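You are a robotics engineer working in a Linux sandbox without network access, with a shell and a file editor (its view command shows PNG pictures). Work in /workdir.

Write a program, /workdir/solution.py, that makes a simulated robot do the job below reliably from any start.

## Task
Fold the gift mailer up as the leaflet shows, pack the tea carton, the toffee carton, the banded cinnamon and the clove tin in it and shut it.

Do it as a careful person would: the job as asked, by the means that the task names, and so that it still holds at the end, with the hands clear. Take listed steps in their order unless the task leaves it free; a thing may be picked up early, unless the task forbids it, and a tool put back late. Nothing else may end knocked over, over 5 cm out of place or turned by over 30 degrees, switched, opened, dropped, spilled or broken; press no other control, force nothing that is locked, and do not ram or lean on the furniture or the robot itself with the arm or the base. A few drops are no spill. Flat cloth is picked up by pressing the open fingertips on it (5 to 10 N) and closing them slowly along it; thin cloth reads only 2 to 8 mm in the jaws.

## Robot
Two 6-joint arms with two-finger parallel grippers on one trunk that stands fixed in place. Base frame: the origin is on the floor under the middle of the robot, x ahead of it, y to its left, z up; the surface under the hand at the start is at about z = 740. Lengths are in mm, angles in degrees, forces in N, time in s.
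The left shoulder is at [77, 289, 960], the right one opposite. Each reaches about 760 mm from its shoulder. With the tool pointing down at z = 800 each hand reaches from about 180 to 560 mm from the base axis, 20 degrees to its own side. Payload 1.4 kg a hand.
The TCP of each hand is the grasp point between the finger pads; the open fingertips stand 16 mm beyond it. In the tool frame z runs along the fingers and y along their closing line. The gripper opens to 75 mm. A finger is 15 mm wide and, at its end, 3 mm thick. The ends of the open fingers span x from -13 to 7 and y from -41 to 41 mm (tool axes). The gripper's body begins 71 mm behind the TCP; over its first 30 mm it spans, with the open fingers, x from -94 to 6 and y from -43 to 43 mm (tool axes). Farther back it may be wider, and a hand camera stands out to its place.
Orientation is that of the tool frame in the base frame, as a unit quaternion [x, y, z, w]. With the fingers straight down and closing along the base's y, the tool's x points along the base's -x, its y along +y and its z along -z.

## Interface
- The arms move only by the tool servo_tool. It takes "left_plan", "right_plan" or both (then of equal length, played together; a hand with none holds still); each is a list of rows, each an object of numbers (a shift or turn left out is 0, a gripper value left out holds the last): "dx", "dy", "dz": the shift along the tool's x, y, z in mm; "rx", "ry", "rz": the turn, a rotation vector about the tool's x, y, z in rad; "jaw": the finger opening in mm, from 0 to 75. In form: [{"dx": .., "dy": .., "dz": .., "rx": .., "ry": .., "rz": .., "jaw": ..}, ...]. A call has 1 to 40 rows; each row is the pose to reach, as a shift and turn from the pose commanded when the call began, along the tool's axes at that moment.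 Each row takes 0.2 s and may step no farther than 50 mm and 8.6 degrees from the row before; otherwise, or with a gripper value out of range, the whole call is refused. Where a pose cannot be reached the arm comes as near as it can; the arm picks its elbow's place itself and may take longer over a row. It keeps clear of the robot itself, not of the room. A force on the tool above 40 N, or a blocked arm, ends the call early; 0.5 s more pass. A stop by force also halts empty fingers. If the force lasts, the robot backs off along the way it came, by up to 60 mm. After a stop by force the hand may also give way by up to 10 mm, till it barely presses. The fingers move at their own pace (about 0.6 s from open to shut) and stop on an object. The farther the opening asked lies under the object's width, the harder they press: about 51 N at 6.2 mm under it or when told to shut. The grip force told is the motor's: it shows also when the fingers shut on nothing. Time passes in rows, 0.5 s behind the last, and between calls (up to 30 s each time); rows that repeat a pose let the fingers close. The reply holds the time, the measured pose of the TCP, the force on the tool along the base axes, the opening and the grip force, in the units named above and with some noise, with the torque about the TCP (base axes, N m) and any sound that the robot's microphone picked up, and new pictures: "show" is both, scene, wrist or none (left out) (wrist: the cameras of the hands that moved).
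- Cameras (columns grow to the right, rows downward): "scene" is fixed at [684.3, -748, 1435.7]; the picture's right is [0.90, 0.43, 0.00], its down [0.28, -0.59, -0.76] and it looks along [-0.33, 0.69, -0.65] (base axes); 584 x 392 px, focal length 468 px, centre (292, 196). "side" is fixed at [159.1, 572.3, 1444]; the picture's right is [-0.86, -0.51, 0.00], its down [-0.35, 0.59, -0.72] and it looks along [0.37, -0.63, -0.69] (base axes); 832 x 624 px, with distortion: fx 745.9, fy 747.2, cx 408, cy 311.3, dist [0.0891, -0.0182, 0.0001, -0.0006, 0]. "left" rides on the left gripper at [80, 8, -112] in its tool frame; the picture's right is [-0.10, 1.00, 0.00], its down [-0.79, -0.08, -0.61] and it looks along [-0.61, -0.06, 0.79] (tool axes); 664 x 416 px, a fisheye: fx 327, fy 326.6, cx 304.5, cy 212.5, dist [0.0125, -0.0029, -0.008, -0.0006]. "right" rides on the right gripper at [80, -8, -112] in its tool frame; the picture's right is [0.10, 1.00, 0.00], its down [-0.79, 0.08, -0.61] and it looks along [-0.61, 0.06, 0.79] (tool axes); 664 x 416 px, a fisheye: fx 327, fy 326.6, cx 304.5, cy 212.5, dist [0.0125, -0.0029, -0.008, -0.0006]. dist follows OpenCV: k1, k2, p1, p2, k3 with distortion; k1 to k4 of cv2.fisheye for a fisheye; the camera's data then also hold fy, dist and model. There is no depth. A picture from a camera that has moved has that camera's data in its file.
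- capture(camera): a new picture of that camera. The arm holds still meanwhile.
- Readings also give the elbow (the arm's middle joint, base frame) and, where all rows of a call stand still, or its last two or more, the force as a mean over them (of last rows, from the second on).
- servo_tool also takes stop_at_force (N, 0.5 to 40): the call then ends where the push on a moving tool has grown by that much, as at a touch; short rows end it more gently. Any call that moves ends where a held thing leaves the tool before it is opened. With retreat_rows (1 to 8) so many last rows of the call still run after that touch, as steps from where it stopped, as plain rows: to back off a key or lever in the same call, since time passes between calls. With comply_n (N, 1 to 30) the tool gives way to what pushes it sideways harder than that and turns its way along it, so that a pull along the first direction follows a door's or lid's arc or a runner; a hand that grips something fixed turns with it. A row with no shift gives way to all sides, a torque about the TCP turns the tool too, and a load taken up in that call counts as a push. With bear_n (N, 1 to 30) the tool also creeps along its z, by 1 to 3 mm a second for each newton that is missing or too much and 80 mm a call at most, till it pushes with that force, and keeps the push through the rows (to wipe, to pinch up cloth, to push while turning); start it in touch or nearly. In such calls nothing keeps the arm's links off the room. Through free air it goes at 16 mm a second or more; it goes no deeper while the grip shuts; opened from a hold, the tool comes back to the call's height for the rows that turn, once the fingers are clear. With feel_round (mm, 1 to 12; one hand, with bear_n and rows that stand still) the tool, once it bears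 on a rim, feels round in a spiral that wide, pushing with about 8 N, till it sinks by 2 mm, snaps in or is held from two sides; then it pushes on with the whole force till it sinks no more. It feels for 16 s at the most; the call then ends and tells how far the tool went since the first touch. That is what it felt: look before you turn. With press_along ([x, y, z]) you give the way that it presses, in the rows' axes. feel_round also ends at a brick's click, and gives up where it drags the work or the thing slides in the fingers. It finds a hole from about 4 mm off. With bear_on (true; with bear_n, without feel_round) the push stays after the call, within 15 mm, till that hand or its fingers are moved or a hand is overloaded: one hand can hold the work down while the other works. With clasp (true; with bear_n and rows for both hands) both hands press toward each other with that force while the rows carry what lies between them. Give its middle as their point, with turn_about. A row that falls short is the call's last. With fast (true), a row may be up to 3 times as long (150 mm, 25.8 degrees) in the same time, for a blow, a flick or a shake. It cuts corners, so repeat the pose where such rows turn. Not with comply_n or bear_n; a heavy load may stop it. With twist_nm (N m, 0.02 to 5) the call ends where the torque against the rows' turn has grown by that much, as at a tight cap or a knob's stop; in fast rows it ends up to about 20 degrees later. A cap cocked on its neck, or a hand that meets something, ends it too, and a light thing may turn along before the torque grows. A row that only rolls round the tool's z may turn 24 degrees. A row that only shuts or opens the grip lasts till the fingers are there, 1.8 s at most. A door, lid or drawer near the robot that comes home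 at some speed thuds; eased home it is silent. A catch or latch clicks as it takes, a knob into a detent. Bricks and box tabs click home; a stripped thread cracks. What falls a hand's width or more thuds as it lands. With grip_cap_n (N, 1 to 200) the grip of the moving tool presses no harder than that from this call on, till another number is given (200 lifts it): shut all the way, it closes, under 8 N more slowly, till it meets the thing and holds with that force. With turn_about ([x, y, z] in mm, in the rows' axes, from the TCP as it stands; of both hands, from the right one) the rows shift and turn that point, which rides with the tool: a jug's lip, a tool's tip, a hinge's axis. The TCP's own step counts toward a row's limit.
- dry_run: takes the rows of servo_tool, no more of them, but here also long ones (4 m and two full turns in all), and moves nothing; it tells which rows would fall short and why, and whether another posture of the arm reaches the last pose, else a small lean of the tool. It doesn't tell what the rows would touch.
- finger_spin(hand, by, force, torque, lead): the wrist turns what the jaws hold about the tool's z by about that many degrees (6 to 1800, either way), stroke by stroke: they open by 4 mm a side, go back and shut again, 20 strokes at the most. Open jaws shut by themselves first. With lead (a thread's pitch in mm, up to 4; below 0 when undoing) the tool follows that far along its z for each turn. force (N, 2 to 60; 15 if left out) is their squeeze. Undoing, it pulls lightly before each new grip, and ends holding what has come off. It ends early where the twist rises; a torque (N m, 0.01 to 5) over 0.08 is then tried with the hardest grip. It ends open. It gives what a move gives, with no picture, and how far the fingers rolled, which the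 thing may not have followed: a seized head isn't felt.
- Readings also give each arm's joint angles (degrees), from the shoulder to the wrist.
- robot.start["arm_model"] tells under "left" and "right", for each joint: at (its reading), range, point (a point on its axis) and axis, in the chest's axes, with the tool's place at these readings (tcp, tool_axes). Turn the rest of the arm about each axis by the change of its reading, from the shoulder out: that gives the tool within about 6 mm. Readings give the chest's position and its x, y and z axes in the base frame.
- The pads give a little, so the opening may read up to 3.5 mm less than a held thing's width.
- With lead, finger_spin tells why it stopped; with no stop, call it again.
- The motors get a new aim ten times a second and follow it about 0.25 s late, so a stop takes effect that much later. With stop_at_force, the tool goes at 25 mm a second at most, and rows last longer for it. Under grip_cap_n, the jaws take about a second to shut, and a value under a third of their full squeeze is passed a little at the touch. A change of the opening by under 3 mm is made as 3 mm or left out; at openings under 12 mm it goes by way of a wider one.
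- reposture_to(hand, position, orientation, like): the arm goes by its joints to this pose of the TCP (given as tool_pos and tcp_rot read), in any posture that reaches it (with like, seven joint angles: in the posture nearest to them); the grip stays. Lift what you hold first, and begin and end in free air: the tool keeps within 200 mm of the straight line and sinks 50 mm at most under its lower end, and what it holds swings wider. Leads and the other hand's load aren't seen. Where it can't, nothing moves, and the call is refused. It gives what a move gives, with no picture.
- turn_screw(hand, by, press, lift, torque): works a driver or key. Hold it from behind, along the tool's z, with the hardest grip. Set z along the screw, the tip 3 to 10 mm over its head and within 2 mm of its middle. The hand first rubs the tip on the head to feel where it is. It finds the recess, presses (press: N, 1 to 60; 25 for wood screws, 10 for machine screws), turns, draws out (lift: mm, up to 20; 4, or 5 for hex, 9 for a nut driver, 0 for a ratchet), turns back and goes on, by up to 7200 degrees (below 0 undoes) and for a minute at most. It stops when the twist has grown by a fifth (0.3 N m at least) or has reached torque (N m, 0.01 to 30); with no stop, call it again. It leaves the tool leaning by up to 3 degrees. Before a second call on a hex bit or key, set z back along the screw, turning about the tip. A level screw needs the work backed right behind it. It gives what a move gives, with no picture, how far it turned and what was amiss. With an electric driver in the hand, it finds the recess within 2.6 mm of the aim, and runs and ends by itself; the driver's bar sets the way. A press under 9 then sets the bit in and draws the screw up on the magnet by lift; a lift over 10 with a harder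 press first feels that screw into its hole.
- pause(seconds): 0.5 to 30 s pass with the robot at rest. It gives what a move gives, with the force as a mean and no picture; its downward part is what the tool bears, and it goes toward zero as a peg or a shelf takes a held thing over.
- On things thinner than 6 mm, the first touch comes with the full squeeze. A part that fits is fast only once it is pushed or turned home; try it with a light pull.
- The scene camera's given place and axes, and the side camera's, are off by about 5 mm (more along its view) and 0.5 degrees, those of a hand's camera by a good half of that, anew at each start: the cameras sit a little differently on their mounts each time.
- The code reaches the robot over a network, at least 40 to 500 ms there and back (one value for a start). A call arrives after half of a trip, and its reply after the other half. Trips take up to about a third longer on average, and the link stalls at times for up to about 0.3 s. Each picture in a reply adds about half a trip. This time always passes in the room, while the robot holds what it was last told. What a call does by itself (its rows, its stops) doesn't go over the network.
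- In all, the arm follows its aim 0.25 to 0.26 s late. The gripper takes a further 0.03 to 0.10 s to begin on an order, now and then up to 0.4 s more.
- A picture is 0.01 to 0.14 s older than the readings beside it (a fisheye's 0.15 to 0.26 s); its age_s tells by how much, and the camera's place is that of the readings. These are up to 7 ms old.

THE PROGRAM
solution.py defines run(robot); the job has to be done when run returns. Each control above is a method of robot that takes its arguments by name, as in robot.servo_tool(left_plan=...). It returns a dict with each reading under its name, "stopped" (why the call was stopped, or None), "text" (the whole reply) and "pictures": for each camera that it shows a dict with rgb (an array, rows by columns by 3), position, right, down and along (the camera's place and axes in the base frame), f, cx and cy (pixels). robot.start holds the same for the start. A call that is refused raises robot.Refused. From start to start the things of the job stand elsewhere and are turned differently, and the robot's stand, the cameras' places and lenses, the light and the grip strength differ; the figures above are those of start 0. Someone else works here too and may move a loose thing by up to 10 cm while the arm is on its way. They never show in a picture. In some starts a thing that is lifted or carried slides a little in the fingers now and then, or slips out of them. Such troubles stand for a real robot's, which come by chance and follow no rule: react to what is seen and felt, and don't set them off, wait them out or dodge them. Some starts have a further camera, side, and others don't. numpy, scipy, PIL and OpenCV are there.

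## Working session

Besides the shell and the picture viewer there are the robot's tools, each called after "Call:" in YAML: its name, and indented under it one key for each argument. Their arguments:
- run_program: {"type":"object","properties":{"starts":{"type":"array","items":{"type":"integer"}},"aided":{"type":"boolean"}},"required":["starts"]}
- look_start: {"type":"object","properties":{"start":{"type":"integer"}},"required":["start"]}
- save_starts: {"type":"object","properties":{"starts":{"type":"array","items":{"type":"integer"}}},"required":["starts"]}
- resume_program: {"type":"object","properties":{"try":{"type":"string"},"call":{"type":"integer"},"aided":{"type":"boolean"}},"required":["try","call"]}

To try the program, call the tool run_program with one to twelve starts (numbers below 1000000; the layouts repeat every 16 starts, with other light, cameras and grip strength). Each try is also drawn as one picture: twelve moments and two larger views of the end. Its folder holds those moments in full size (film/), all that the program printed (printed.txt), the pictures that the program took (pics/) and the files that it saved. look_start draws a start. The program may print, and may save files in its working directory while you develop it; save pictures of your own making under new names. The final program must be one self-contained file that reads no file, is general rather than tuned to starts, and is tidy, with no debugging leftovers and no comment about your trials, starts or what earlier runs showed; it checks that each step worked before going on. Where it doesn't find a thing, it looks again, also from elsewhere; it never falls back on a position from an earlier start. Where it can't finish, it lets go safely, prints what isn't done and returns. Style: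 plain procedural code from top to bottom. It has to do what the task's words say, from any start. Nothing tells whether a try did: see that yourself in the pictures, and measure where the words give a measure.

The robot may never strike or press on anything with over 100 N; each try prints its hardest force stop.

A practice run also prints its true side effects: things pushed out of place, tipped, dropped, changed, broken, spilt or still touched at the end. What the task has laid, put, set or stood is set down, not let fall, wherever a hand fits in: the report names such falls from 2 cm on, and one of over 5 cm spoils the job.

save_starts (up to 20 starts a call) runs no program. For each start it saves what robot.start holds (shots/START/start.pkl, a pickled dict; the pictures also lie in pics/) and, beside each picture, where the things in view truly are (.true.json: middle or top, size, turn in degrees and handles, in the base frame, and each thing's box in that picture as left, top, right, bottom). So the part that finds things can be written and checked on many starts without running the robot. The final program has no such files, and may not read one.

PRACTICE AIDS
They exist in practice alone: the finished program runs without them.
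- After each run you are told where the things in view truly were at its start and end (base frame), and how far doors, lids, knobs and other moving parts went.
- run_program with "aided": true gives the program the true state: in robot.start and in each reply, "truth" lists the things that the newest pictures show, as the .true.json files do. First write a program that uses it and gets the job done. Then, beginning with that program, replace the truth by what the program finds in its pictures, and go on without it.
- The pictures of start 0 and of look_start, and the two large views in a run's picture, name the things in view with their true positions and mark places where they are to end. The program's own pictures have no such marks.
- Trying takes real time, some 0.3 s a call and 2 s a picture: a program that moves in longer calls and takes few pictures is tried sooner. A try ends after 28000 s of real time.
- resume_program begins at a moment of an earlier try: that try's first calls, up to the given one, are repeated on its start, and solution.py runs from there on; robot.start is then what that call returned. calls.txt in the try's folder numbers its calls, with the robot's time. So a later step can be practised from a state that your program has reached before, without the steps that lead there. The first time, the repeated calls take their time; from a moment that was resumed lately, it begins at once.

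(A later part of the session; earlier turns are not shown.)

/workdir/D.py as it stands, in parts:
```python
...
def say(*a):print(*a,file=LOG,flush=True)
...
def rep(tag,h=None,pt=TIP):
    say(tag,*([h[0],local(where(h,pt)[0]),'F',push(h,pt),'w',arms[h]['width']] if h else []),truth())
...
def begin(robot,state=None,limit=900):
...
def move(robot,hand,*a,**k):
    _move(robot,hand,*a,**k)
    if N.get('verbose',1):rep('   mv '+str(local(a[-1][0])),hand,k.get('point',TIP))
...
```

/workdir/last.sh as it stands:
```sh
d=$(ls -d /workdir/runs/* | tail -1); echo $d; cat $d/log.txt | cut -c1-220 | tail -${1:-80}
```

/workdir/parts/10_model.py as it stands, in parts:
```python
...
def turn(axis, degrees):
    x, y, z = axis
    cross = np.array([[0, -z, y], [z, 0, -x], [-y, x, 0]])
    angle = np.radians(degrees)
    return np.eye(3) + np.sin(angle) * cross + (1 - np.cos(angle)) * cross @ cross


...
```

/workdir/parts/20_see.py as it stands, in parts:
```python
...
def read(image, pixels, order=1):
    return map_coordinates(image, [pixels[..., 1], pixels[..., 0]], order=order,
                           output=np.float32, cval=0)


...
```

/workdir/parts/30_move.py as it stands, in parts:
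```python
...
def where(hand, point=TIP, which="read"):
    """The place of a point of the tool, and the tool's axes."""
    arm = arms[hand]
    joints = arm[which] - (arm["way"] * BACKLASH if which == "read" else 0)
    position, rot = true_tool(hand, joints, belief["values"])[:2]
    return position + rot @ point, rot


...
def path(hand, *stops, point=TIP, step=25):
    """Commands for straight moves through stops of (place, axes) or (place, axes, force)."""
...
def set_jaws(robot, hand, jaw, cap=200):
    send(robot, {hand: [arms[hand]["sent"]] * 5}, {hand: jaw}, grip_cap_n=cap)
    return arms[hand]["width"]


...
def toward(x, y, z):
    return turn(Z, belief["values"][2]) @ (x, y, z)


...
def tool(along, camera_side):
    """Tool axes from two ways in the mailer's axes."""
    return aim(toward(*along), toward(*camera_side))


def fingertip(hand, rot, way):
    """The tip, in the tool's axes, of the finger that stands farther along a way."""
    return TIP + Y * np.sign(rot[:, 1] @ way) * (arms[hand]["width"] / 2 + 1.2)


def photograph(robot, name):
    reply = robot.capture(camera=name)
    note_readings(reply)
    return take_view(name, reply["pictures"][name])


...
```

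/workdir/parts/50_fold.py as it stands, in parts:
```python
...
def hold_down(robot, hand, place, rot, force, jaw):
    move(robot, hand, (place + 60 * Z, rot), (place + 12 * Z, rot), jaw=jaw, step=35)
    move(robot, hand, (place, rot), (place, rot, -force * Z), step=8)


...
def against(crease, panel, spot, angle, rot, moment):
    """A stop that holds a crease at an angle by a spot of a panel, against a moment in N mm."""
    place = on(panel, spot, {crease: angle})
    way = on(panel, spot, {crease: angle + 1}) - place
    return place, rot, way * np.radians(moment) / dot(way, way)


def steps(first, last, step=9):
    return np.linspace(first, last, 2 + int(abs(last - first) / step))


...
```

```bash
cd /workdir; cat parts/50_fold.py; cat D.py; cat solution.py
```

```text
# ----------------------------------------------------------------- folding

def hold_down(robot, hand, place, rot, force, jaw):
    move(robot, hand, (place + 60 * Z, rot), (place + 12 * Z, rot), jaw=jaw, step=35)
    move(robot, hand, (place, rot), (place, rot, -force * Z), step=8)


def lift_off(robot, hand, height=60, jaw=None):
    place, rot = where(hand, which="planned")
    move(robot, hand, (place, rot), (place + height * Z, rot), jaw=jaw)


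def peel(robot, hand, panel, edge, rot, angle):
    """Raise a flat panel: one finger bears behind its crease, the other rolls its edge up."""
    out = toward(*PANELS[panel][1])
    hinge = np.cross(out, Z)
    rot = turn(hinge, -2) @ rot
    move(robot, hand, (on(panel, edge) - 31.5 * out + 25 * Z, rot), jaw=75, step=35, settle=2)
    look(robot, hand)
    place = on(panel, edge) - 31.5 * out
    move(robot, hand, (place, rot), (place, rot, -12 * Z), step=10)
    point = fingertip(hand, rot, -out)
    place, rot = where(hand, point)
    move(robot, hand, (place, rot, -25 * Z), (place, turn(hinge, -1) @ rot, -25 * Z), point=point)
    width = set_jaws(robot, hand, 50, cap=10)
    point = fingertip(hand, rot, -out)
    place, rot = where(hand, point)
    stops = [(place, turn(hinge, part) @ rot, -25 * Z) for part in np.linspace(0, angle, 16)]
    move(robot, hand, *stops, point=point)
    place, rot = stops[-1][:2]
    set_jaws(robot, hand, 75)
    move(robot, hand, (place, rot), (place + 15 * Z + 5 * out, rot), (place + 70 * Z, turn(hinge, -angle) @ rot),
         point=point)
    return width


def against(crease, panel, spot, angle, rot, moment):
    """A stop that holds a crease at an angle by a spot of a panel, against a moment in N mm."""
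    place = on(panel, spot, {crease: angle})
    way = on(panel, spot, {crease: angle + 1}) - place
    return place, rot, way * np.radians(moment) / dot(way, way)


def steps(first, last, step=9):
    return np.linspace(first, last, 2 + int(abs(last - first) / step))


def rest_after(angle):
    """Where a crease springs back to from its farthest fold."""
    return 0.55 * angle - 4


def fold_front(robot):
    """Grip the front wall, tip the base up by it to crease the back wall, then overfold it."""
    hold_down(robot, "left", at(80, 60, CARD), tool((0.1, -0.5, -1), (-0.3, 1, 0)), 14, 0)

    def grip(angle, tip=0):
        hinge, axis = at(56.5, 0, CARD / 2), toward(0, 1, 0)
        place = on("front", (-91, -40, 0), {"front": angle})
        return (hinge + turn(axis, tip) @ (place - hinge),
                turn(axis, angle + tip - 90) @ tool((0, 0.65, -1), (0, -1, 0)))

    place, rot = grip(60)
    move(robot, "right", (place + toward(-22, 0, 50), rot), (place + toward(-22, 0, 0), rot),
         (place, rot), jaw=75, step=15)
    width = set_jaws(robot, "right", 0, cap=30)
    tips = [grip(60 - 0.45 * tip, tip) for tip in np.linspace(0, 75, 11)]
    move(robot, "right", *tips, *tips[:4:-1])
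    lift_off(robot, "left", 130)
    move(robot, "right", *tips[4::-1])
    hold_down(robot, "left", at(22, 60, CARD), tool((0.25, -0.55, -1), (0, 1, 0)), 20, 0)
    doubt(PLACE, (8, 8, 3))
    assume(CREASE["front"], 57, 5)
    assume(CREASE["back"], 23, 6)
    look(robot, "left", "right")
    move(robot, "right", *[grip(angle) for angle in np.linspace(60, 110, 8)])
    rot = grip(108)[1]
    set_jaws(robot, "right", 24)
    point = fingertip("right", rot, toward(-1, 0, 0))
    stops = [against("front", "front", (-102, -40, -3), a, rot, 220) for a in steps(105, 138)]
    stops.append((stops[-1][0], rot, toward(6, 0, -13)))
    stops += [against("front", "front", (-102, -40, -3), a, rot, 0) for a in steps(135, 65)]
    move(robot, "right", *stops, point=point, step=12)
    set_jaws(robot, "right", 60)
    lift_off(robot, "right", 70)
    return width


def between(value, table):
    """Read off a table of {value: point} by straight lines."""
    return np.array([np.interp(value, list(table), column) for column in zip(*table.values())])


def fold_back(robot):
    """Sweep the lid up from behind: first with the base held, then on with a side wall held."""
    def stop(angle, moment):
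        along = between(angle, {20: (0.5, 0.75, -0.45), 45: (0.25, 0.88, -0.4),
                                75: (-0.1, 0.95, -0.28), 100: (-0.2, 0.85, -0.45),
                                135: (0, 0.75, -0.65)})
        spot = between(angle, {20: (250, -88, -7), 70: (242, -85, -7), 85: (205, -85, -9),
                               110: (136, -85, -13)})
        return against("back", "back", spot, angle, tool(along, (-1, 0, 0)), moment)

    point, start = TIP - 27 * Z, belief["values"][CREASE["back"]] - 4
    place, rot, _ = stop(start, 0)
    move(robot, "right", (at(30, -200, 130), rot), (place - 60 * rot[:, 2] + toward(-20, -30, 15), rot),
         (place - 45 * rot[:, 2], rot), (place, rot), point=point, jaw=0)
    move(robot, "right", *[stop(angle, 220) for angle in steps(start, 70)], point=point, step=15)
    photograph(robot, "scene")
    move(robot, "right", *[stop(angle, 0) for angle in steps(65, 30)], point=point)
    lift_off(robot, "left", 90)
    hold_down(robot, "left", at(0, 205, CARD), tool((0, -0.7, -1), (0, 1, 0)), 22, 75)
    move(robot, "right", *[stop(angle, 220) for angle in steps(30, 105, 5)], point=point, step=15)
    photograph(robot, "scene")
    place, rot, _ = stop(138, 0)
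    move(robot, "right", *[stop(angle, 220) for angle in steps(105, 138, 3)],
         (place, rot, toward(-4, 0, -8)), point=point, step=15)
    photograph(robot, "scene")
    place, rot, _ = stop(60, 0)
    move(robot, "right", *[stop(angle, 0) for angle in steps(135, 60, 6)],
         (place + toward(-10, -70, 10), stop(30, 0)[1]), point=point)
    return stop


def hold_base(robot, hand, across, jaw, lean=0):
    """Bear on the base; open fingers, side by side, also keep it from turning."""
    side = SIDE[hand]
    rot = turn(toward(side, 0, 0), -lean) @ tool((0.55, 0, -1), (-1, 0, 0))
    move(robot, hand, (at(-20, 150 * side, 150), rot), (at(-5, across * side, 110), rot),
         jaw=jaw, step=35)
    hold_down(robot, hand, at(10, across * side, CARD), rot, 26 if jaw else 20, jaw)


def withdraw(robot, hand, jaw=None):
    """Take a hand up and out to its own side, where its camera sees the mailer."""
    side = SIDE[hand]
    place, rot = where(hand, which="planned")
    move(robot, hand, (place, rot), (place + 30 * Z - 50 * rot[:, 2], rot),
         (at(-10, 190 * side, 150), tool((0.15, -0.35 * side, -1), (-0.5, side, 0))), jaw=jaw, step=35)


def fold_ear(robot, hand, wall):
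    """Push an ear round, low down so that its wall stays put."""
    side, ear, end = SIDE[hand], f"{hand} {wall} ear", 1 if wall == "back" else -1
    poses = {"front": {0: (0.4, -0.55, -0.7, -0.5, 1, 0), 90: (0.1, -0.68, -0.7, -1, 0.4, 0)},
             "back": {0: (-0.05, -0.7, -0.7, -1, 0, 0), 80: (0.45, -0.62, -0.62, -1, 0, 0)}}[wall]

    def stop(angle, moment):
        rot = tool(*between(angle, poses).reshape(2, 3) * (1, side, 1))
        return against(ear, ear, (79 * end, 136 * side, -5), angle, rot, moment)

    place, rot, _ = stop(0, 0)
    place = place + toward(22 * end, 0, 0)
    move(robot, hand, (place + toward(0, 75 * side, 75), rot),
         (place + toward(0, 20 * side, 15), rot), jaw=0, step=35)
    move(robot, hand, (place, rot), *[stop(angle, 60) for angle in steps(0, 135 if end > 0 else 125, 8)], step=10)
    rep('pushed', hand)
    place, rot, _ = stop(62, 0)
    move(robot, hand, *[stop(angle, 0) for angle in steps(120, 62, 15)],
         (place - 90 * rot[:, 2], rot))
    return stop


def side_pose(hand, outer, bend):
    top = np.interp(bend, (50, 110, 180), (2, 12, 90))
    return {f"{hand} outer": outer, f"{hand} top": top, f"{hand} inner": bend - top}


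def side_tool(hand, lean):
    """Fingers that close across a side wall, leaning out from the mailer by so many degrees."""
    return turn(toward(SIDE[hand], 0, 0), -lean) @ tool((0.45, 0, -1), (-1, 0, 0))


def crease_side(robot, hand):
    """Grip a side's raised end and bend its creases, so that it stands up as a hook."""
    side = SIDE[hand]

    def grip(outer, bend):
        return (on(f"{hand} inner", (0, 206 * side, 0), side_pose(hand, outer, bend)),
                side_tool(hand, 90 - outer - bend))

    place, rot = grip(0, 58)
    move(robot, hand, (place + toward(0, 22 * side, 50), rot), jaw=75, step=35)
    move(robot, hand, (place + toward(0, 22 * side, 0), rot), (place, rot), step=12)
    rep('at',hand)
    width = set_jaws(robot, hand, 0, cap=30)
    rep('gripped',hand)
    move(robot, hand, *[grip(0, bend) for bend in steps(58, 112)], step=12)
    rep('bent',hand)
    move(robot, hand, *[grip(outer, 112 - outer) for outer in steps(0, 62, 6)], step=12)
    rep('lifted',hand)
    move(robot, hand, *[grip(outer, 53) for outer in steps(60, 33)], step=12)
    set_jaws(robot, hand, 40)
    place, rot = grip(33, 53)
    move(robot, hand, (place - 60 * rot[:, 2], rot))
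    return width


def roll_side(robot, hand):
    """Straddle a side's hook, push it upright, roll it over the ears and squeeze it home."""
    side = SIDE[hand]

    def straddle(outer, bend, low, push):
        angles = side_pose(hand, outer, bend)
        back = on(f"{hand} outer", (0, (103.2 + low) * side, -3), angles)
        over = on(f"{hand} inner", (0, 211 * side, -3), angles)
        span = over - back
        lean = np.degrees(np.arctan2(span[2], -span @ toward(0, side, 0)))
        rot, jaw = side_tool(hand, min(lean, 62)), np.linalg.norm(span) - 3
        return (over + rot[:, 1] * np.sign(rot[:, 1] @ -span) * (jaw + 3) / 2, rot,
                toward(0, -side * push[0], push[1]), jaw)

    place, rot, _, jaw = straddle(22, 50, 50, (0, 0))
    move(robot, hand, (place + toward(0, 55 * side, 70), rot), (place + toward(0, 35 * side, 10), rot), jaw=jaw)
    follow(robot, hand, [
        straddle(35, 58, 50, (0, 0)), straddle(50, 60, 50, (1, 0.5)), straddle(65, 62, 50, (2, 0.5)),
        straddle(78, 65, 50, (3, 0)), straddle(88, 72, 48, (3.5, -0.5)), straddle(90, 90, 45, (3.5, -2)),
        straddle(90, 110, 42, (3.5, -2.5)), straddle(90, 130, 36, (3.5, -2)), straddle(90, 150, 30, (3.5, -1.5))])
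    photograph(robot, "scene")
    place = at(0, 100 * side, 26)
    move(robot, hand, (place, side_tool(hand, 0), toward(0, -3 * side, -3)), jaw=0, grip_cap_n=25, settle=5)
    photograph(robot, "scene")
    follow(robot, hand, [(place - 3 * Z, side_tool(hand, 0), toward(0, -3 * side, -10), 0)] * 2)
# dev harness: wraps the robot, logs, checks clearances, saves state
import glob,pickle,signal,time,os
for _f in sorted(glob.glob('/workdir/parts/[0-8]*.py')):exec(compile(open(_f).read(),_f,'exec'))
from scipy.ndimage import distance_transform_edt
from scipy.spatial import cKDTree
np.set_printoptions(precision=1,suppress=True,linewidth=200)
LOG=open('log.txt','w');T={};N={'calls':0,'pics':0,'clock':0}
def say(*a):print(*a,file=LOG,flush=True)
ALIAS={'front':'front wall','back':'back wall','tuck':'tuck flap','outer':'outer wall','top':'wall top','inner':'inner wall','wing':'lid wing'}
def tname(n):return 'gift mailer '+' '.join(n.split()[:-1]+[ALIAS.get(n.split()[-1],n.split()[-1])])
def short(n):return n if ' ' not in n else ''.join(w[0] for w in n.split())
def truth(est=False):
    if 'gift mailer' not in T:return 'est '+str(belief['values'][:3])+' '.join(f"{short(n)}={belief['values'][i]:.0f}" for n,i in CREASE.items() if abs(belief['values'][i])>1.5)
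    m=T['gift mailer'];v=belief['values']
    s=f"[{m['centre'][0]:.0f} {m['centre'][1]:.0f} {wrap(m['yaw']+90):.0f}"+(f" t{m['tilt']}" if m['tilt'] else '')+']'+(str(v[:3]) if est else '')
    for n,i in CREASE.items():
        t=T.get(tname(n))
        if t and (abs(t['now'])>1.5 or est and abs(v[i])>1.5):s+=f" {short(n)}={t['now']:.0f}"+('' if t['n']==N['calls'] else '?')+(f"/{v[i]:.0f}" if est else '')
    return s
def local(p):return turn(Z,-belief['values'][2])@(p-at(0,0,0))
def push(h,pt=TIP):
    a=arms[h];p,R,ps,ax=forward(h,a['read']);J=np.cross(ax,p+R@pt-ps)/1000;w=1/(FRICTION*STIFFNESS)
    return turn(Z,-belief['values'][2])@np.linalg.lstsq(J*w[:,None],(a['sent']-a['read']-.7*a['way']*FRICTION)*STIFFNESS*w,rcond=None)[0]
def rep(tag,h=None,pt=TIP):
    say(tag,*([h[0],local(where(h,pt)[0]),'F',push(h,pt),'w',arms[h]['width']] if h else []),truth())
DIST=[distance_transform_edt(BLANK[::2,::2]!=k).astype(np.float32) for k in range(len(NAMES))]
def cloud(h,q,jaw):
    P=[]
    for d in np.arange(0,88,7.):
        x0=np.interp(d,[0,56,66,87],[-8,-55,-85,-94]);t=np.interp(d,[0,25,76,87],[2.5,5,24,5])
        for x in np.linspace(x0,6,int((6-x0)/10)+2):
            P+=[(x,s*(jaw/2+y),16-d,0,d>20) for s in(1,-1) for y in(0,t)]
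    P+=[(x,y,z,0,2) for x in np.linspace(-94,6,9) for y in np.linspace(-43,43,8) for z in(-71,-101)]
    P+=[(-44,0,z,33,2) for z in(-110,-130,-150,-170)]+[(90,8*SIDE[h],-122,22,3)]+[(x,0,-135,7,3) for x in(0,20,40,60)]
    P=np.array(P,float);p,R,ps,ax,_=true_tool(h,q,belief['values']);W=np.c_[p+P[:,:3]@R.T,P[:,3:]]
    for a,b,r in((5,3,36),(3,2,32)):W=np.r_[W,[np.r_[ps[a]+(ps[b]-ps[a])*t,r,4] for t in np.linspace(0,1,5 if a==5 else 9)]]
    return W
PART=['tip','finger','body','cam','arm']
def clearance(h,q,jaw,values=None):
    W=cloud(h,q,jaw);W=W[W[:,4]>0];rots,sh=panel_frames(belief['values'] if values is None else values);out=[]
    for k,n in enumerate(NAMES):
        f=(W[:,:3]-sh[k])@rots[k];c=np.clip(np.round(f[:,:2]+300),0,599).astype(int)
        d=np.hypot(DIST[k][c[:,1],c[:,0]],f[:,2])-W[:,3]-1.4;i=d.argmin();out.append((d[i],PART[int(W[i,4])],n))
    d=W[:,2]-W[:,3]-TABLE;i=d.argmin();out.append((d[i],PART[int(W[i,4])],'table'))
    d=np.hypot(np.maximum(W[:,0]-130,0),np.maximum(np.abs(W[:,2]-878)-15,0))-W[:,3];i=d.argmin();out.append((d[i],PART[int(W[i,4])],'plate'))
    return out
def apart(ql,qr):
    a,b=cloud('left',ql,arms['left']['jaw']),cloud('right',qr,arms['right']['jaw'])
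    return (np.linalg.norm(a[:,None,:3]-b[None,:,:3],axis=2)-a[:,None,3]-b[None,:,3]).min()
class Wrap:
    def __init__(s,r):s.r=r;s.start=r.start;s.Refused=r.Refused;s.note(r.start)
    def note(s,r):
        N['clock']=r.get('clock',N['clock'])
        for t in r.get('truth',[]):T[t['name']]=dict(t,n=N['calls'])
        return r
    def __getattr__(s,k):
        def f(**kw):
            r=getattr(s.r,k)(**kw);N['calls']+=1
            if 'left the tool' in (r['stopped'] or ''):say('   (lost)')
            elif r['stopped'] or 'short' in r['text']:say('!!',k,r['stopped'],' | '.join(l for l in r['text'].split('\n') if not l.startswith(('left_','right_','chest','clock')))[:500])
            for l in r['text'].split('\n'):
                if 'sound' in l or 'click' in l or 'heard' in l:say('   ~~',l[:200])
            if r['stopped'] and 'left the tool' not in r['stopped']:
                for h in SIDE:
                    if h+'_joint angles' in r:
                        q=np.delete(np.array(r[h+'_joint angles'],float),2);p,R=true_tool(h,q,belief['values'])[:2];say('   at',h,local(p+R@TIP),'q',q,'F',r[h+'_force'],[(round(c[0]),)+c[1:] for c in sorted(clearance(h,q,arms[h]['width']))[:3]])
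            return s.note(r)
        return f
def begin(robot,state=None,limit=900):
    signal.alarm(limit)
    if state:
        st=pickle.load(open(state if state[0]=='/' else glob.glob(f'/workdir/runs/{state}.pkl')[0],'rb'))
        arms.update(st[0]);belief.update(st[1]);T.update(st[2]);N.update(st[3])
        if len(st)>4 and 'room' in globals():room.update(st[4])
    robot=Wrap(robot)
    if not state:
        start_belief()
        for h in SIDE:arms[h]=dict(jaw=75.)
        note_readings(robot.start)
        for h in SIDE:rest_where_read(h)
    return robot
def save(name):
    pickle.dump((arms,belief,T,N,globals().get('room',{})),open(name+'.pkl','wb'));say('SAVED',name,'call',N['calls'],'t',N['clock'],truth(True))
def overlay(view,reach=3):
    v=belief['values'];cam=true_camera(view,v);im=(255*(view['rgb'][...,::-1]/255.)**.8).astype(np.uint8).copy()
    pn,p,a,fr=visible_edges(v,cam[0])
    for q in project(view,cam,p):cv2.circle(im,tuple(np.int32(q*4+.5)),2,(0,0,255),-1,shift=2)
    pn,p,a,ms,ns,sc=match_edges(view,v,reach)
    for q,m in zip(project(view,cam,p),ms*sc):cv2.circle(im,tuple(np.int32(q*4+.5)),3,(0,255,0) if abs(m)<1.2 else (0,255,255),-1,shift=2)
    return im
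_fit=fit_views
def fit_views(views,*a,**k):
    st=pickle.dumps((belief,arms,T));r=_fit(views,*a,**k)
    for v in views:
        if 'id' not in v:
            N['pics']+=1;v['id']=N['pics']
            pickle.dump(({k:w for k,w in v.items() if k not in('hue','light','card','table')},st),open(f"v{v['id']:03d}.pk",'wb'))
        cv2.imwrite(f"o{v['id']:03d}_{v['name']}.jpg",overlay(v))
    say('  fit',[f"{v['id']}{v['name'][:2]}" for v in views],r[0],round(r[1],2),truth(True));return r
def from_truth():
    m=T['gift mailer'];assume(PLACE,[*m['centre'][:2],wrap(m['yaw']+90)],np.array([3,3,1]))

_move=move
def move(robot,hand,*a,**k):
    _move(robot,hand,*a,**k)
    if N.get('verbose',1):rep('   mv '+str(local(a[-1][0])),hand,k.get('point',TIP))
def jd(h):
    a=arms[h];say('      dq',h[0],np.round(a['sent']-a['read']-.7*a['way']*FRICTION,2),'tau',np.round(100*(a['sent']-a['read']-.7*a['way']*FRICTION)*STIFFNESS),'q',a['read'])
import sys; sys.path.insert(0,'/workdir')
from D import *
def run(robot):
    robot=begin(robot,'035_start4/f',limit=900);N['verbose']=1
    h='right'
    try:
        roll_side(robot,h);photograph(robot,'right');save('g')
        set_jaws(robot,h,30);lift_off(robot,h,70);withdraw(robot,h);photograph(robot,'right');photograph(robot,'scene');rep('end',h)
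    except Trouble as e:say('TROUBLE',e)
```

```bash
cd /workdir; cat runs/037_start4/log.txt; ls runs/037_start4 runs/037_start4/pics | head -50; cat show.py; cat F.py; cat runs/037_start4/printed.txt | tail -20
```

```text
   mv [  -0.  -230.5   48.4] r [  -0.6 -230.2   46.7] F [-0.1 -0.1 -0. ] w 52.4 [396 -14 4] front=58 back=62 lfe=66 lbe=65 li=16? rfe=64 rbe=66? ro=23 ri=50
   mv [   0.  -173.9   55.8] r [   0.2 -174.5   55.2] F [-0.5 -0.  -0.4] w 52.4 [396 -14 4] front=58 back=62 lfe=66 lbe=65 li=16? rfe=64 rbe=66 ro=34 rt=2 ri=58
   mv [   0.  -150.2   68. ] r [  -0.4 -148.    71.1] F [-0.4  0.   0.2] w 52.4 [396 -14 4] front=58 back=62 lfe=66 lbe=65 li=16? rfe=64 rbe=66 ro=40 rt=5 ri=72
   mv [   0.  -124.4   73.3] r [  -1.1 -126.    79. ] F [ 1.8  4.7 -2.6] w 52.4 [396 -14 4] front=58 back=62 lfe=66 lbe=65 li=16? rfe=70 rbe=71 ro=58 rt=4 ri=63
   mv [  -0.  -102.6   72.4] r [  1.1 -96.3  80.2] F [ 0.1  1.5 -1.6] w 49.4 [396 -14 4] front=58 back=61 lfe=66 lbe=65 li=16? rfe=88 rbe=88 ro=87 ri=50
   mv [  0.  -89.1  68.1] r [ -2.2 -87.3  65.8] F [ 0.5  2.2 -2.1] w 49.4 [396 -14 4] front=58 back=61 lfe=66 lbe=65 li=16? rfe=91 rbe=91 ro=90 rt=5 ri=69
   mv [ -0.  -85.2  60.3] r [ -2.1 -82.9  58.2] F [-0.4  0.6 -1.6] w 46.3 [396 -14 4] front=58 back=61 lfe=66 lbe=65 li=16? rfe=96 rbe=97 ro=94 rt=8 ri=83
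   mv [  0.  -85.6  52.1] r [ -1.8 -83.3  52.4] F [ 0.7  1.2 -4. ] w 40.5 [396 -14 4] front=58 back=61 lfe=66 lbe=65 li=16? rfe=96 rbe=97 ro=94 rt=9 ri=100
   (lost)
   mv [  0.  -87.3  42.7] r [  1.4 -85.9  46.4] F [ 1.5  2.1 -5.8] w 36.5 [397 -13 4] front=59 back=61 lfe=66 lbe=65 li=16? rfe=89 rbe=89 ro=89 rt=12 ri=114
   mv [ -0.  -91.1  34.1] r [  1.6 -86.9  45. ] F [  4.    2.2 -11.2] w 32.3 [397 -13 4] front=60 back=61 lfe=66 lbe=65 li=16? rfe=90 rbe=90 ro=90 rt=18 ri=114
   mv [  -0. -100.   26.] r [  1.3 -87.2  45.3] F [  5.5   2.1 -14.9] w 31.1 [397 -13 4] front=60 back=62 lfe=66 lbe=65 li=16? rfe=90 rbe=90 ro=90 rt=22 ri=113
   mv [  -0. -100.   23.] r [  0.4 -86.3  44.6] F [  6.5   3.1 -24.7] w 30.9 [397 -13 4] front=61 back=62 lfe=66 lbe=65 li=16? rfe=90 rbe=90 ro=90 rt=23 ri=113
   mv [  -0. -100.   23.] r [ -0.8 -88.   40.7] F [  8.8   3.2 -30.3] w 30.8 [397 -13 4] front=61 back=62 lfe=66 lbe=65 li=16? rfe=90 rbe=90 ro=90 rt=23 ri=113
SAVED g call 138 t 348.9 [397 -13 4][396.4 -15.4   3.8] front=61/58 back=62/63 lfe=66/66 lbe=65/66 li=16?/17 rfe=90/66 rbe=90/70 ro=90/24 rt=23/24 ri=113/25
!! servo_tool stopped in row 11 (left hand): the force on the tool passed its limit at 40 N (the readings are from after the stop); the commanded pose is now the measured one right joints allow a turn about the tool's z of: [90.0, -20.0] | stops so far: 1, the hardest at 40 N | stopped in row 11 (left hand): the force on the tool passed its limit at 40 N (the readings are from after the stop); the commanded pose is now the measured one
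   at left [15.6 50.7 11.9] q [ 42.2  40.5 104.1  17.6 112.8  42.8] F [0.4, 0.3, 1.6] [(24, 'finger', 'base'), (26, 'finger', 'table'), (30, 'cam', 'front')]
   at right [  6.1 -85.8  57.2] q [ 31.4  25.6 114.9  16.2  99.3  24.7] F [0.1, -1.4, 2.2] [(27, 'finger', 'right back ear'), (31, 'finger', 'right front ear'), (59, 'finger', 'right inner')]
TROUBLE a move ended early (stopped in row 11 (left hand): the force on the tool passed its limit at 40 N (the readings are from after the stop); the commanded pose is now the measured one)
runs/037_start4:
calls.txt
film
film.png
g.pkl
log.txt
pics
printed.txt
solution.py

runs/037_start4/pics:
158_scene.json
158_scene.png
171_scene.json
171_scene.png
173_scene.json
173_scene.png
176_right.json
176_right.png
import sys,glob,cv2,numpy as np
# usage: show.py RUN(or -1) cols name...   names: pics ids or film ids (f03)
d=sorted(glob.glob('/workdir/runs/*'))[int(sys.argv[1])] if sys.argv[1][0]=='-' else glob.glob(f'/workdir/runs/{sys.argv[1]}*')[0]
cols=int(sys.argv[2]);fs=[]
allp=sorted(glob.glob(d+'/pics/*.png'))
for n in sys.argv[3:]:
    if n[0]=='f':fs+=sorted(glob.glob(d+f'/film/{n[1:]}*.png'))
    elif n[0]=='L':fs+=allp[-int(n[1:]):]
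    elif n[0]=='D':fs+=sorted(glob.glob(d+f'/{n[1:]}*.jpg'))
    else:fs+=sorted(glob.glob(d+f'/pics/{n}*.png'))
W=min(664,1992//cols);H=W*416//664;ims=[]
for f in fs:
    im=cv2.imread(f);k=min(W/im.shape[1],H/im.shape[0]);im=cv2.resize(im,None,fx=k,fy=k,interpolation=cv2.INTER_AREA);im=(255*(im/255.)**.8).astype(np.uint8)
    c=np.zeros((H,W,3),np.uint8);c[:im.shape[0],:im.shape[1]]=im[:H,:W];cv2.putText(c,f.split('/')[-1][:-4],(3,14),0,.5,(0,255,255),1);ims.append(c)
while len(ims)%cols:ims.append(ims[0]*0)
cv2.imwrite('/tmp/g.png',np.vstack([np.hstack(ims[i:i+cols]) for i in range(0,len(ims),cols)]))
# offline kinematic stand-in for the robot: logs reach and clearances
import sys,os;sys.path.insert(0,'/workdir');os.chdir('/tmp')
import D
from D import *
D.LOG=sys.stdout
REC=[];N['verbose']=0
_cmd=D.command
def command(hand,joints,force=NO_FORCE,point=TIP):
    c=_cmd(hand,joints,force,point);PL[c.tobytes()]=joints;return c
PL={};D.command=command
def send(robot,plans,jaws=None,settle=1,**o):
    n=max(map(len,plans.values()))
    for i in range(n):
        for h,p in plans.items():
            a=arms[h];c=p[min(i,len(p)-1)];a['sent']=c;a['read']=PL.get(c.tobytes(),a['read']);a['jaw']=(jaws or {}).get(h,a['jaw']);a['width']=a['jaw'] if 'grip_cap_n' not in o or o['grip_cap_n']>100 else robot.width(h,a['jaw'])
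        for h in plans:
            q=arms[h]['read'];r=np.minimum(q-JOINT_LOW,JOINT_HIGH-q);rs=np.minimum(arms[h]['sent']-JOINT_LOW,JOINT_HIGH-arms[h]['sent'])
            REC.append((h,r.min(),r.argmin()+1,robot.clear and clearance(h,q,arms[h]['width']),robot.clear and min(apart(arms['left']['read'],arms['right']['read']),apart(arms['left']['sent'],arms['right']['sent']))))
    robot.rows+=n+settle;robot.calls+=1
D.send=send
def look(robot,*names,**k):robot.pics+=len(names);return []
D.look=look;D.photograph=lambda *a:None
class Fake:
    def __init__(s,x,y,yaw,clear=True,**cr):
        s.rows=s.calls=s.pics=0;s.clear=clear;start_belief();belief['values'][:3]=x,y,yaw;REC.clear()
        for n,a in cr.items():
            for k in CREASE:
                if short(k)==n:belief['values'][CREASE[k]]=a
        for h,g in SIDE.items():
            q=inverse(h,np.array([300,280*g,950.]),TOOL_DOWN)[0];arms[h]=dict(jaw=75.,width=75.,read=q);rest_where_read(h)
    def width(s,h,j):return 66 if j==50 else max(j,2.5)
def report(tag,skip=(),lim=12):
    for h in SIDE:
        R=[r for r in REC if r[0]==h]
        if not R:continue
        m=min(R,key=lambda r:r[1]);s=f'{tag} {h[0]} n={len(R)} room {m[1]:.0f}(J{m[2]})'
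        if R[0][3]:
            s+=f' apart {min(r[4] for r in R):.0f}'
            for k in range(len(R[0][3])):
                i=min(range(len(R)),key=lambda i:R[i][3][k][0]);d,p,n=R[i][3][k]
                if d<(35 if n=='plate' else lim) and short(n) not in skip:s+=f' | {short(n)} {p} {d:.0f}@{i}'
        print(s)
    REC.clear()

def cr(**k):
    for n,a in k.items():
        for c in CREASE:
            if short(c)==n:belief['values'][CREASE[c]]=a

D.rep=lambda *a:None
def near(h,stop,pt=TIP,jaw=0,n=4):
    q=solve(h,*stop[:2],pt)[0];return ' '.join(f'{short(c[2])}:{c[1]}{c[0]:.0f}' for c in sorted(clearance(h,q,jaw))[:n])
```

```bash
cd /workdir; python -c "
import json
d=json.load(open('shots/4/pics/'+sorted(__import__('os').listdir('shots/4/pics'))[2])) if 0 else None
import glob
f=sorted(glob.glob('shots/4/pics/*.true.json'))
print(f)
for t in json.load(open(f[2])) : print(t)
" | cut -c1-600
```

```text
['shots/4/pics/000_left.true.json', 'shots/4/pics/000_right.true.json', 'shots/4/pics/000_scene.true.json', 'shots/4/pics/000_side.true.json']
time_s
things
```

```bash
cd /workdir; python -c "
import json
for t in json.load(open('shots/4/pics/000_scene.true.json'))['things'] : print(t)
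" | cut -c1-420; python show.py 037 2 171 176
```

```text
{'name': 'gift mailer', 'centre': [456.0, -7.0, 741.0], 'size': [206.0, 113.0, 3.0], 'yaw': -88.0, 'tilt': 0, 'foot_top_z': [740.0, 743.0], 'box': [237, 172, 309, 230]}
{'name': 'tea carton', 'centre': [565.0, 373.0, 750.0], 'size': [75.0, 45.0, 20.0], 'yaw': 68.0, 'tilt': 0, 'foot_top_z': [740.0, 760.0], 'box': [260, 110, 276, 128]}
{'name': 'gift mailer inside', 'top': [460.0, -7.0, 743.0], 'size': [162.0, 86.0], 'yaw': -88.0}
{'name': 'toffee carton', 'centre': [311.0, 275.0, 749.0], 'size': [70.0, 42.0, 18.0], 'yaw': 109.0, 'tilt': 0, 'foot_top_z': [740.0, 758.0], 'box': [178, 139, 204, 160]}
{'name': 'banded cinnamon', 'centre': [339.0, -291.0, 749.0], 'size': [90.0, 28.0, 19.0], 'yaw': 128.0, 'tilt': 0, 'foot_top_z': [740.0, 759.0], 'box': [235, 273, 280, 305]}
{'name': 'clove tin', 'centre': [448.0, -308.0, 749.0], 'size': [48.0, 48.0, 19.0], 'yaw': 89.0, 'tilt': 0, 'foot_top_z': [740.0, 759.0], 'box': [301, 270, 325, 293]}
{'name': 'gift mailer left front ear', 'centre': [364.0, 114.0, 741.0], 'handles': [[367.0, 134.0, 741.0]], 'moves': 'turns', 'axis': [1.0, 0.04, 0.0], 'pivot': [363.0, 89.0, 741.0], 'now': -0.0, 'shut_open': [90.0, 0.0], 'box': [212, 171, 236, 187]}
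{'name': 'gift mailer left inner wall', 'centre': [447.0, 197.0, 741.0], 'handles': [[446.0, 220.0, 741.0]], 'moves': 'turns', 'axis': [1.0, 0.04, 0.0], 'pivot': [449.0, 166.0, 741.0], 'now': 0.0, 'shut_open': [90.0, 0.0], 'box': [228, 148, 268, 167]}
{'name': 'gift mailer left wall top', 'centre': [449.0, 163.0, 741.0], 'moves': 'turns', 'axis': [1.0, 0.04, 0.0], 'pivot': [449.0, 159.0, 741.0], 'now': 0.0, 'shut_open': [90.0, 0.0], 'box': [230, 159, 269, 168]}
{'name': 'gift mailer right front ear', 'centre': [375.0, -135.0, 741.0], 'handles': [[379.0, -155.0, 741.0]], 'moves': 'turns', 'axis': [-1.0, -0.04, 0.0], 'pivot': [372.0, -110.0, 741.0], 'now': -0.0, 'shut_open': [90.0, 0.0], 'box': [237, 229, 269, 249]}
{'name': 'gift mailer left outer wall', 'centre': [450.0, 128.0, 741.0], 'moves': 'turns', 'axis': [1.0, 0.04, 0.0], 'pivot': [452.0, 96.0, 741.0], 'now': -0.0, 'shut_open': [90.0, 0.0], 'box': [229, 160, 278, 181]}
{'name': 'gift mailer front wall', 'centre': [368.0, -11.0, 741.0], 'moves': 'turns', 'axis': [-0.04, 1.0, 0.0], 'pivot': [399.0, -9.0, 741.0], 'now': 0.0, 'shut_open': [90.0, 0.0], 'box': [213, 182, 263, 236]}
{'name': 'gift mailer right outer wall', 'centre': [462.0, -142.0, 741.0], 'moves': 'turns', 'axis': [-1.0, -0.04, 0.0], 'pivot': [460.0, -110.0, 741.0], 'now': -0.0, 'shut_open': [90.0, 0.0], 'box': [264, 218, 321, 248]}
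{'name': 'gift mailer right wall top', 'centre': [463.0, -176.0, 741.0], 'moves': 'turns', 'axis': [-1.0, -0.04, 0.0], 'pivot': [463.0, -173.0, 741.0], 'now': 0.0, 'shut_open': [90.0, 0.0], 'box': [274, 235, 320, 248]}
{'name': 'gift mailer right inner wall', 'centre': [465.0, -211.0, 741.0], 'handles': [[466.0, -234.0, 741.0]], 'moves': 'turns', 'axis': [-1.0, -0.04, 0.0], 'pivot': [463.0, -180.0, 741.0], 'now': 0.0, 'shut_open': [90.0, 0.0], 'box': [275, 237, 331, 267]}
{'name': 'gift mailer left back ear', 'centre': [537.0, 122.0, 741.0], 'handles': [[532.0, 141.0, 741.0]], 'moves': 'turns', 'axis': [1.0, 0.04, 0.0], 'pivot': [540.0, 97.0, 741.0], 'now': 0.0, 'shut_open': [90.0, 0.0], 'box': [274, 159, 300, 172]}
```

View /tmp/g.png

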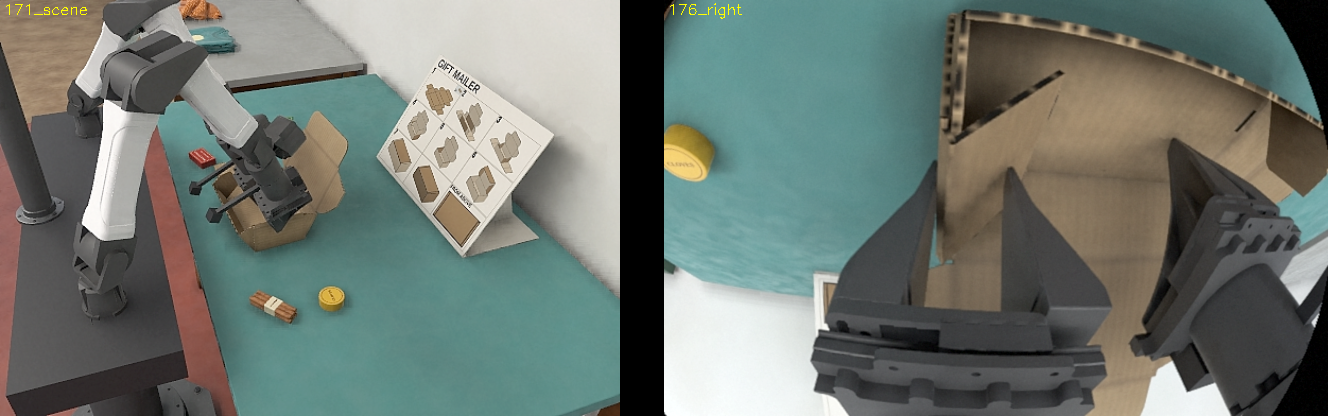

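```bash
cd /workdir
cat > solution.py <<'E'
import sys; sys.path.insert(0,'/workdir')
from D import *
def run(robot):
    robot=begin(robot,'021_start4/b',limit=900);N['verbose']=0
    try:
        hold_down(robot, "left", at(22, 60, CARD), tool((0.25, -0.55, -1), (0, 1, 0)), 20, 0)
        def grip(angle):
            return (on("front", (-91, -40, 0), {"front": angle}),turn(toward(0,1,0), angle - 90) @ tool((0, 0.65, -1), (0, -1, 0)))
        place, rot = grip(60)
        move(robot, "right", (place + toward(-22, 0, 50), rot), (place + toward(-22, 0, 0), rot),(place, rot), jaw=75, step=15)
        set_jaws(robot, "right", 0, cap=30)
        move(robot, "right", *[grip(angle) for angle in np.linspace(60, 110, 8)])
        rot = grip(108)[1]
        set_jaws(robot, "right", 24)
        point = fingertip("right", rot, toward(-1, 0, 0))
        def st(a,m):return against("front", "front", (-102, -40, -3), a, rot, m)
        def seen(tag):photograph(robot,'right');rep(tag,'right',point)
        def cycle(tag,first,F,dwell):
            stops=[st(a,220) for a in steps(first,138)];stops.append((stops[-1][0],rot,toward(*F)))
            move(robot,'right',*stops,point=point,step=12);seen(tag+' max')
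            if dwell:robot.pause(seconds=dwell);seen(tag+' dwelt')
            move(robot,'right',*[st(a,0) for a in steps(135,95)],point=point,step=12)
            set_jaws(robot,'right',60)
            move(robot,'right',*[st(a,0) for a in steps(95,55)],point=point,step=12);seen(tag+' rest')
        cycle('first',105,(6,0,-13),0)
        robot.pause(seconds=20);seen('later')
        set_jaws(robot,'right',60);point = fingertip("right", rot, toward(-1, 0, 0))
        move(robot,'right',*[st(a,100) for a in steps(55,100)],point=point,step=12);seen('100')
        set_jaws(robot,'right',24);point = fingertip("right", rot, toward(-1, 0, 0))
        cycle('second',105,(6,0,-13),30)
        set_jaws(robot,'right',60);point = fingertip("right", rot, toward(-1, 0, 0))
        move(robot,'right',*[st(a,100) for a in steps(55,100)],point=point,step=12)
        set_jaws(robot,'right',24);point = fingertip("right", rot, toward(-1, 0, 0))
        cycle('hard',105,(10,0,-28),0)
    except Trouble as e:say('TROUBLE',e)
E
```

```text
(no output)
```

Call:
resume_program:
  try: "021_start4"
  call: 23
  aided: true

```text
start 4: the program ran to its end; ended at 58 s after 4 calls; force stops 1, the hardest at 40 N; side effects: gift is still touched; gift front is still touched; picture: runs/038_start4/film.png
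truly, at the start (base frame, mm): gift mailer middle [456.0, -7.0, 741.0], turned -88.0 degrees; tea carton middle [565.0, 373.0, 750.0], turned 68.0 degrees; gift mailer inside top [460.0, -7.0, 743.0], turned -88.0 degrees; toffee carton middle [311.0, 275.0, 749.0], turned 109.0 degrees; banded cinnamon middle [339.0, -291.0, 749.0], turned 128.0 degrees; clove tin middle [448.0, -308.0, 749.0], turned 89.0 degrees; gift mailer left front ear middle [364.0, 114.0, 741.0], turned to -0.0 degrees (shut 90.0, open 0.0); gift mailer left inner wall middle [447.0, 197.0, 741.0], turned to 0.0 degrees (shut 90.0, open 0.0); gift mailer left wall top middle [449.0, 163.0, 741.0], turned to 0.0 degrees (shut 90.0, open 0.0); gift mailer right front ear middle [375.0, -135.0, 741.0], turned to -0.0 degrees (shut 90.0, open 0.0); gift mailer left outer wall middle [450.0, 128.0, 741.0], turned to -0.0 degrees (shut 90.0, open 0.0); gift mailer front wall middle [368.0, -11.0, 741.0], turned to 0.0 degrees (shut 90.0, open 0.0); gift mailer right outer wall middle [462.0, -142.0, 741.0], turned to -0.0 degrees (shut 90.0, open 0.0); gift mailer right wall top middle [463.0, -176.0, 741.0], turned to 0.0 degrees (shut 90.0, open 0.0); gift mailer right inner wall middle [465.0, -211.0, 741.0], turned to 0.0 degrees (shut 90.0, open 0.0); gift mailer left back ear middle [537.0, 122.0, 741.0], turned to 0.0 degrees (shut 90.0, open 0.0)
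truly, at the end (base frame, mm): gift mailer middle [396.0, -12.0, 741.0], turned -86.0 degrees; tea carton middle [565.0, 373.0, 750.0], turned 68.0 degrees; gift mailer inside top [400.0, -12.0, 743.0], turned -86.0 degrees; toffee carton middle [311.0, 275.0, 749.0], turned 109.0 degrees; banded cinnamon middle [339.0, -291.0, 749.0], turned 128.0 degrees; clove tin middle [448.0, -308.0, 749.0], turned 89.0 degrees; gift mailer front wall middle [315.0, -19.0, 761.0], turned to 37.7 degrees (shut 90.0, open 0.0); gift mailer left outer wall middle [386.0, 122.0, 742.0], turned to 0.1 degrees (shut 90.0, open 0.0); gift mailer right front ear middle [326.0, -143.0, 760.0], turned to 0.1 degrees (shut 90.0, open 0.0); gift mailer left back ear middle [473.0, 119.0, 742.0], turned to 0.1 degrees (shut 90.0, open 0.0); gift mailer back wall middle [484.0, -6.0, 741.0], turned to 0.0 degrees (shut 90.0, open 0.0); gift mailer left wall top middle [383.0, 157.0, 742.0], turned to 0.7 degrees (shut 90.0, open 0.0); gift mailer left front ear middle [307.0, 106.0, 760.0], turned to 0.1 degrees (shut 90.0, open 0.0); gift mailer right outer wall middle [407.0, -147.0, 742.0], turned to 0.1 degrees (shut 90.0, open 0.0); gift mailer left inner wall middle [381.0, 191.0, 742.0], turned to -0.0 degrees (shut 90.0, open 0.0); gift mailer right wall top middle [409.0, -182.0, 742.0], turned to 0.7 degrees (shut 90.0, open 0.0)
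truly, parts that move: gift mailer left front ear turns from 90 (shut) to 0 (open) degrees: -0 at the start, -0 to 0.1 on the way, 0.1 at the end; gift mailer left inner wall turns from 90 (shut) to 0 (open) degrees: 0 at the start, 0 to 0 on the way, -0 at the end; gift mailer left wall top turns from 90 (shut) to 0 (open) degrees: 0 at the start, 0 to 0.7 on the way, 0.7 at the end; gift mailer right front ear turns from 90 (shut) to 0 (open) degrees: -0 at the start, -0 to 0.1 on the way, 0.1 at the end; gift mailer left outer wall turns from 90 (shut) to 0 (open) degrees: -0 at the start, -0 to 0.1 on the way, 0.1 at the end; gift mailer front wall turns from 90 (shut) to 0 (open) degrees: 0 at the start, 0 to 37.7 on the way, 37.7 at the end; gift mailer right outer wall turns from 90 (shut) to 0 (open) degrees: -0 at the start, -0 to 0.3 on the way, 0.1 at the end; gift mailer right wall top turns from 90 (shut) to 0 (open) degrees: 0 at the start, 0 to 0.8 on the way, 0.7 at the end
```

```bash
cd /workdir; ./last.sh 40
```

```text
/workdir/runs/038_start4
!! servo_tool stopped in row 1 (left hand): the force on the tool passed its limit at 40 N (the readings are from after the stop); the commanded pose is now the measured one right joints allow a turn about the tool's z o
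   at left [23.1 58.   8.6] q [ 34.2  35.6 117.4   1.   77.5 -52.5] F [1.8, 1.0, 1.2] [(19, 'finger', 'base'), (22, 'finger', 'table'), (33, 'finger', 'left outer')]
   at right [-81.2 -41.9  23.9] q [ 45.2  18.9 152.6 -31.5  81.8 -55. ] F [-0.7, -1.5, 1.2] [(3, 'finger', 'front'), (16, 'finger', 'table'), (34, 'finger', 'right front ear')]
TROUBLE a move ended early (stopped in row 1 (left hand): the force on the tool passed its limit at 40 N (the readings are from after the stop); the commanded pose is now the measured one)
```

```bash
cd /workdir; tail -5 runs/038_start4/calls.txt | cut -c1-400; grep -l "40 N" runs/*/log.txt; grep -h -A2 "40 N (the" runs/0[23]*/log.txt | cut -c1-200 | head -40
```

```text
23 45.0 s capture
24 48.8 s servo_tool
25 51.8 s servo_tool
26 55.0 s servo_tool
27 57.7 s servo_tool
runs/027_start4/log.txt
runs/032_start4/log.txt
runs/037_start4/log.txt
runs/038_start4/log.txt
!! servo_tool stopped in row 6 (right hand): the force on the tool passed its limit at 40 N (the readings are from after the stop); the commanded pose is now the measured one right joints allow a turn
--
!! servo_tool stopped in row 20 (left hand): the force on the tool passed its limit at 40 N (the readings are from after the stop); the commanded pose is now the measured one left joints allow a turn 
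--
!! servo_tool stopped in row 11 (left hand): the force on the tool passed its limit at 40 N (the readings are from after the stop); the commanded pose is now the measured one right joints allow a turn
   at left [15.6 50.7 11.9] q [ 42.2  40.5 104.1  17.6 112.8  42.8] F [0.4, 0.3, 1.6] [(24, 'finger', 'base'), (26, 'finger', 'table'), (30, 'cam', 'front')]
   at right [  6.1 -85.8  57.2] q [ 31.4  25.6 114.9  16.2  99.3  24.7] F [0.1, -1.4, 2.2] [(27, 'finger', 'right back ear'), (31, 'finger', 'right front ear'), (59, 'finger', 'right inner')]
TROUBLE a move ended early (stopped in row 11 (left hand): the force on the tool passed its limit at 40 N (the readings are from after the stop); the commanded pose is now the measured one)
--
!! servo_tool stopped in row 1 (left hand): the force on the tool passed its limit at 40 N (the readings are from after the stop); the commanded pose is now the measured one right joints allow a turn 
   at left [23.1 58.   8.6] q [ 34.2  35.6 117.4   1.   77.5 -52.5] F [1.8, 1.0, 1.2] [(19, 'finger', 'base'), (22, 'finger', 'table'), (33, 'finger', 'left outer')]
   at right [-81.2 -41.9  23.9] q [ 45.2  18.9 152.6 -31.5  81.8 -55. ] F [-0.7, -1.5, 1.2] [(3, 'finger', 'front'), (16, 'finger', 'table'), (34, 'finger', 'right front ear')]
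TROUBLE a move ended early (stopped in row 1 (left hand): the force on the tool passed its limit at 40 N (the readings are from after the stop); the commanded pose is now the measured one)
```

```bash
cd /workdir; python - <<'E'
s=open('D.py').read()
s=s.replace("r=getattr(s.r,k)(**kw);N['calls']+=1\n","r=getattr(s.r,k)(**kw);N['calls']+=1\n            big={h[0]:(r[h+'_force'],np.round(arms[h]['force']).tolist()) for h in SIDE if h+'_force' in r and np.linalg.norm(r[h+'_force'])>N.get('big',32)}\n            if big:say('      force',k[:5],big)\n")
open('D.py','w').write(s)
s=open('solution.py').read()
s=s.replace("N['verbose']=0","N['verbose']=0;N['big']=5").replace("(0, 1, 0)), 20, 0)","(0, 1, 0)), 8, 0)\n        for f in (12,16,20,16):move(robot,'left',(*where('left',which='planned'),-f*Z));robot.pause(seconds=1)")
open('solution.py','w').write(s)
E
```

```text
(no output)
```

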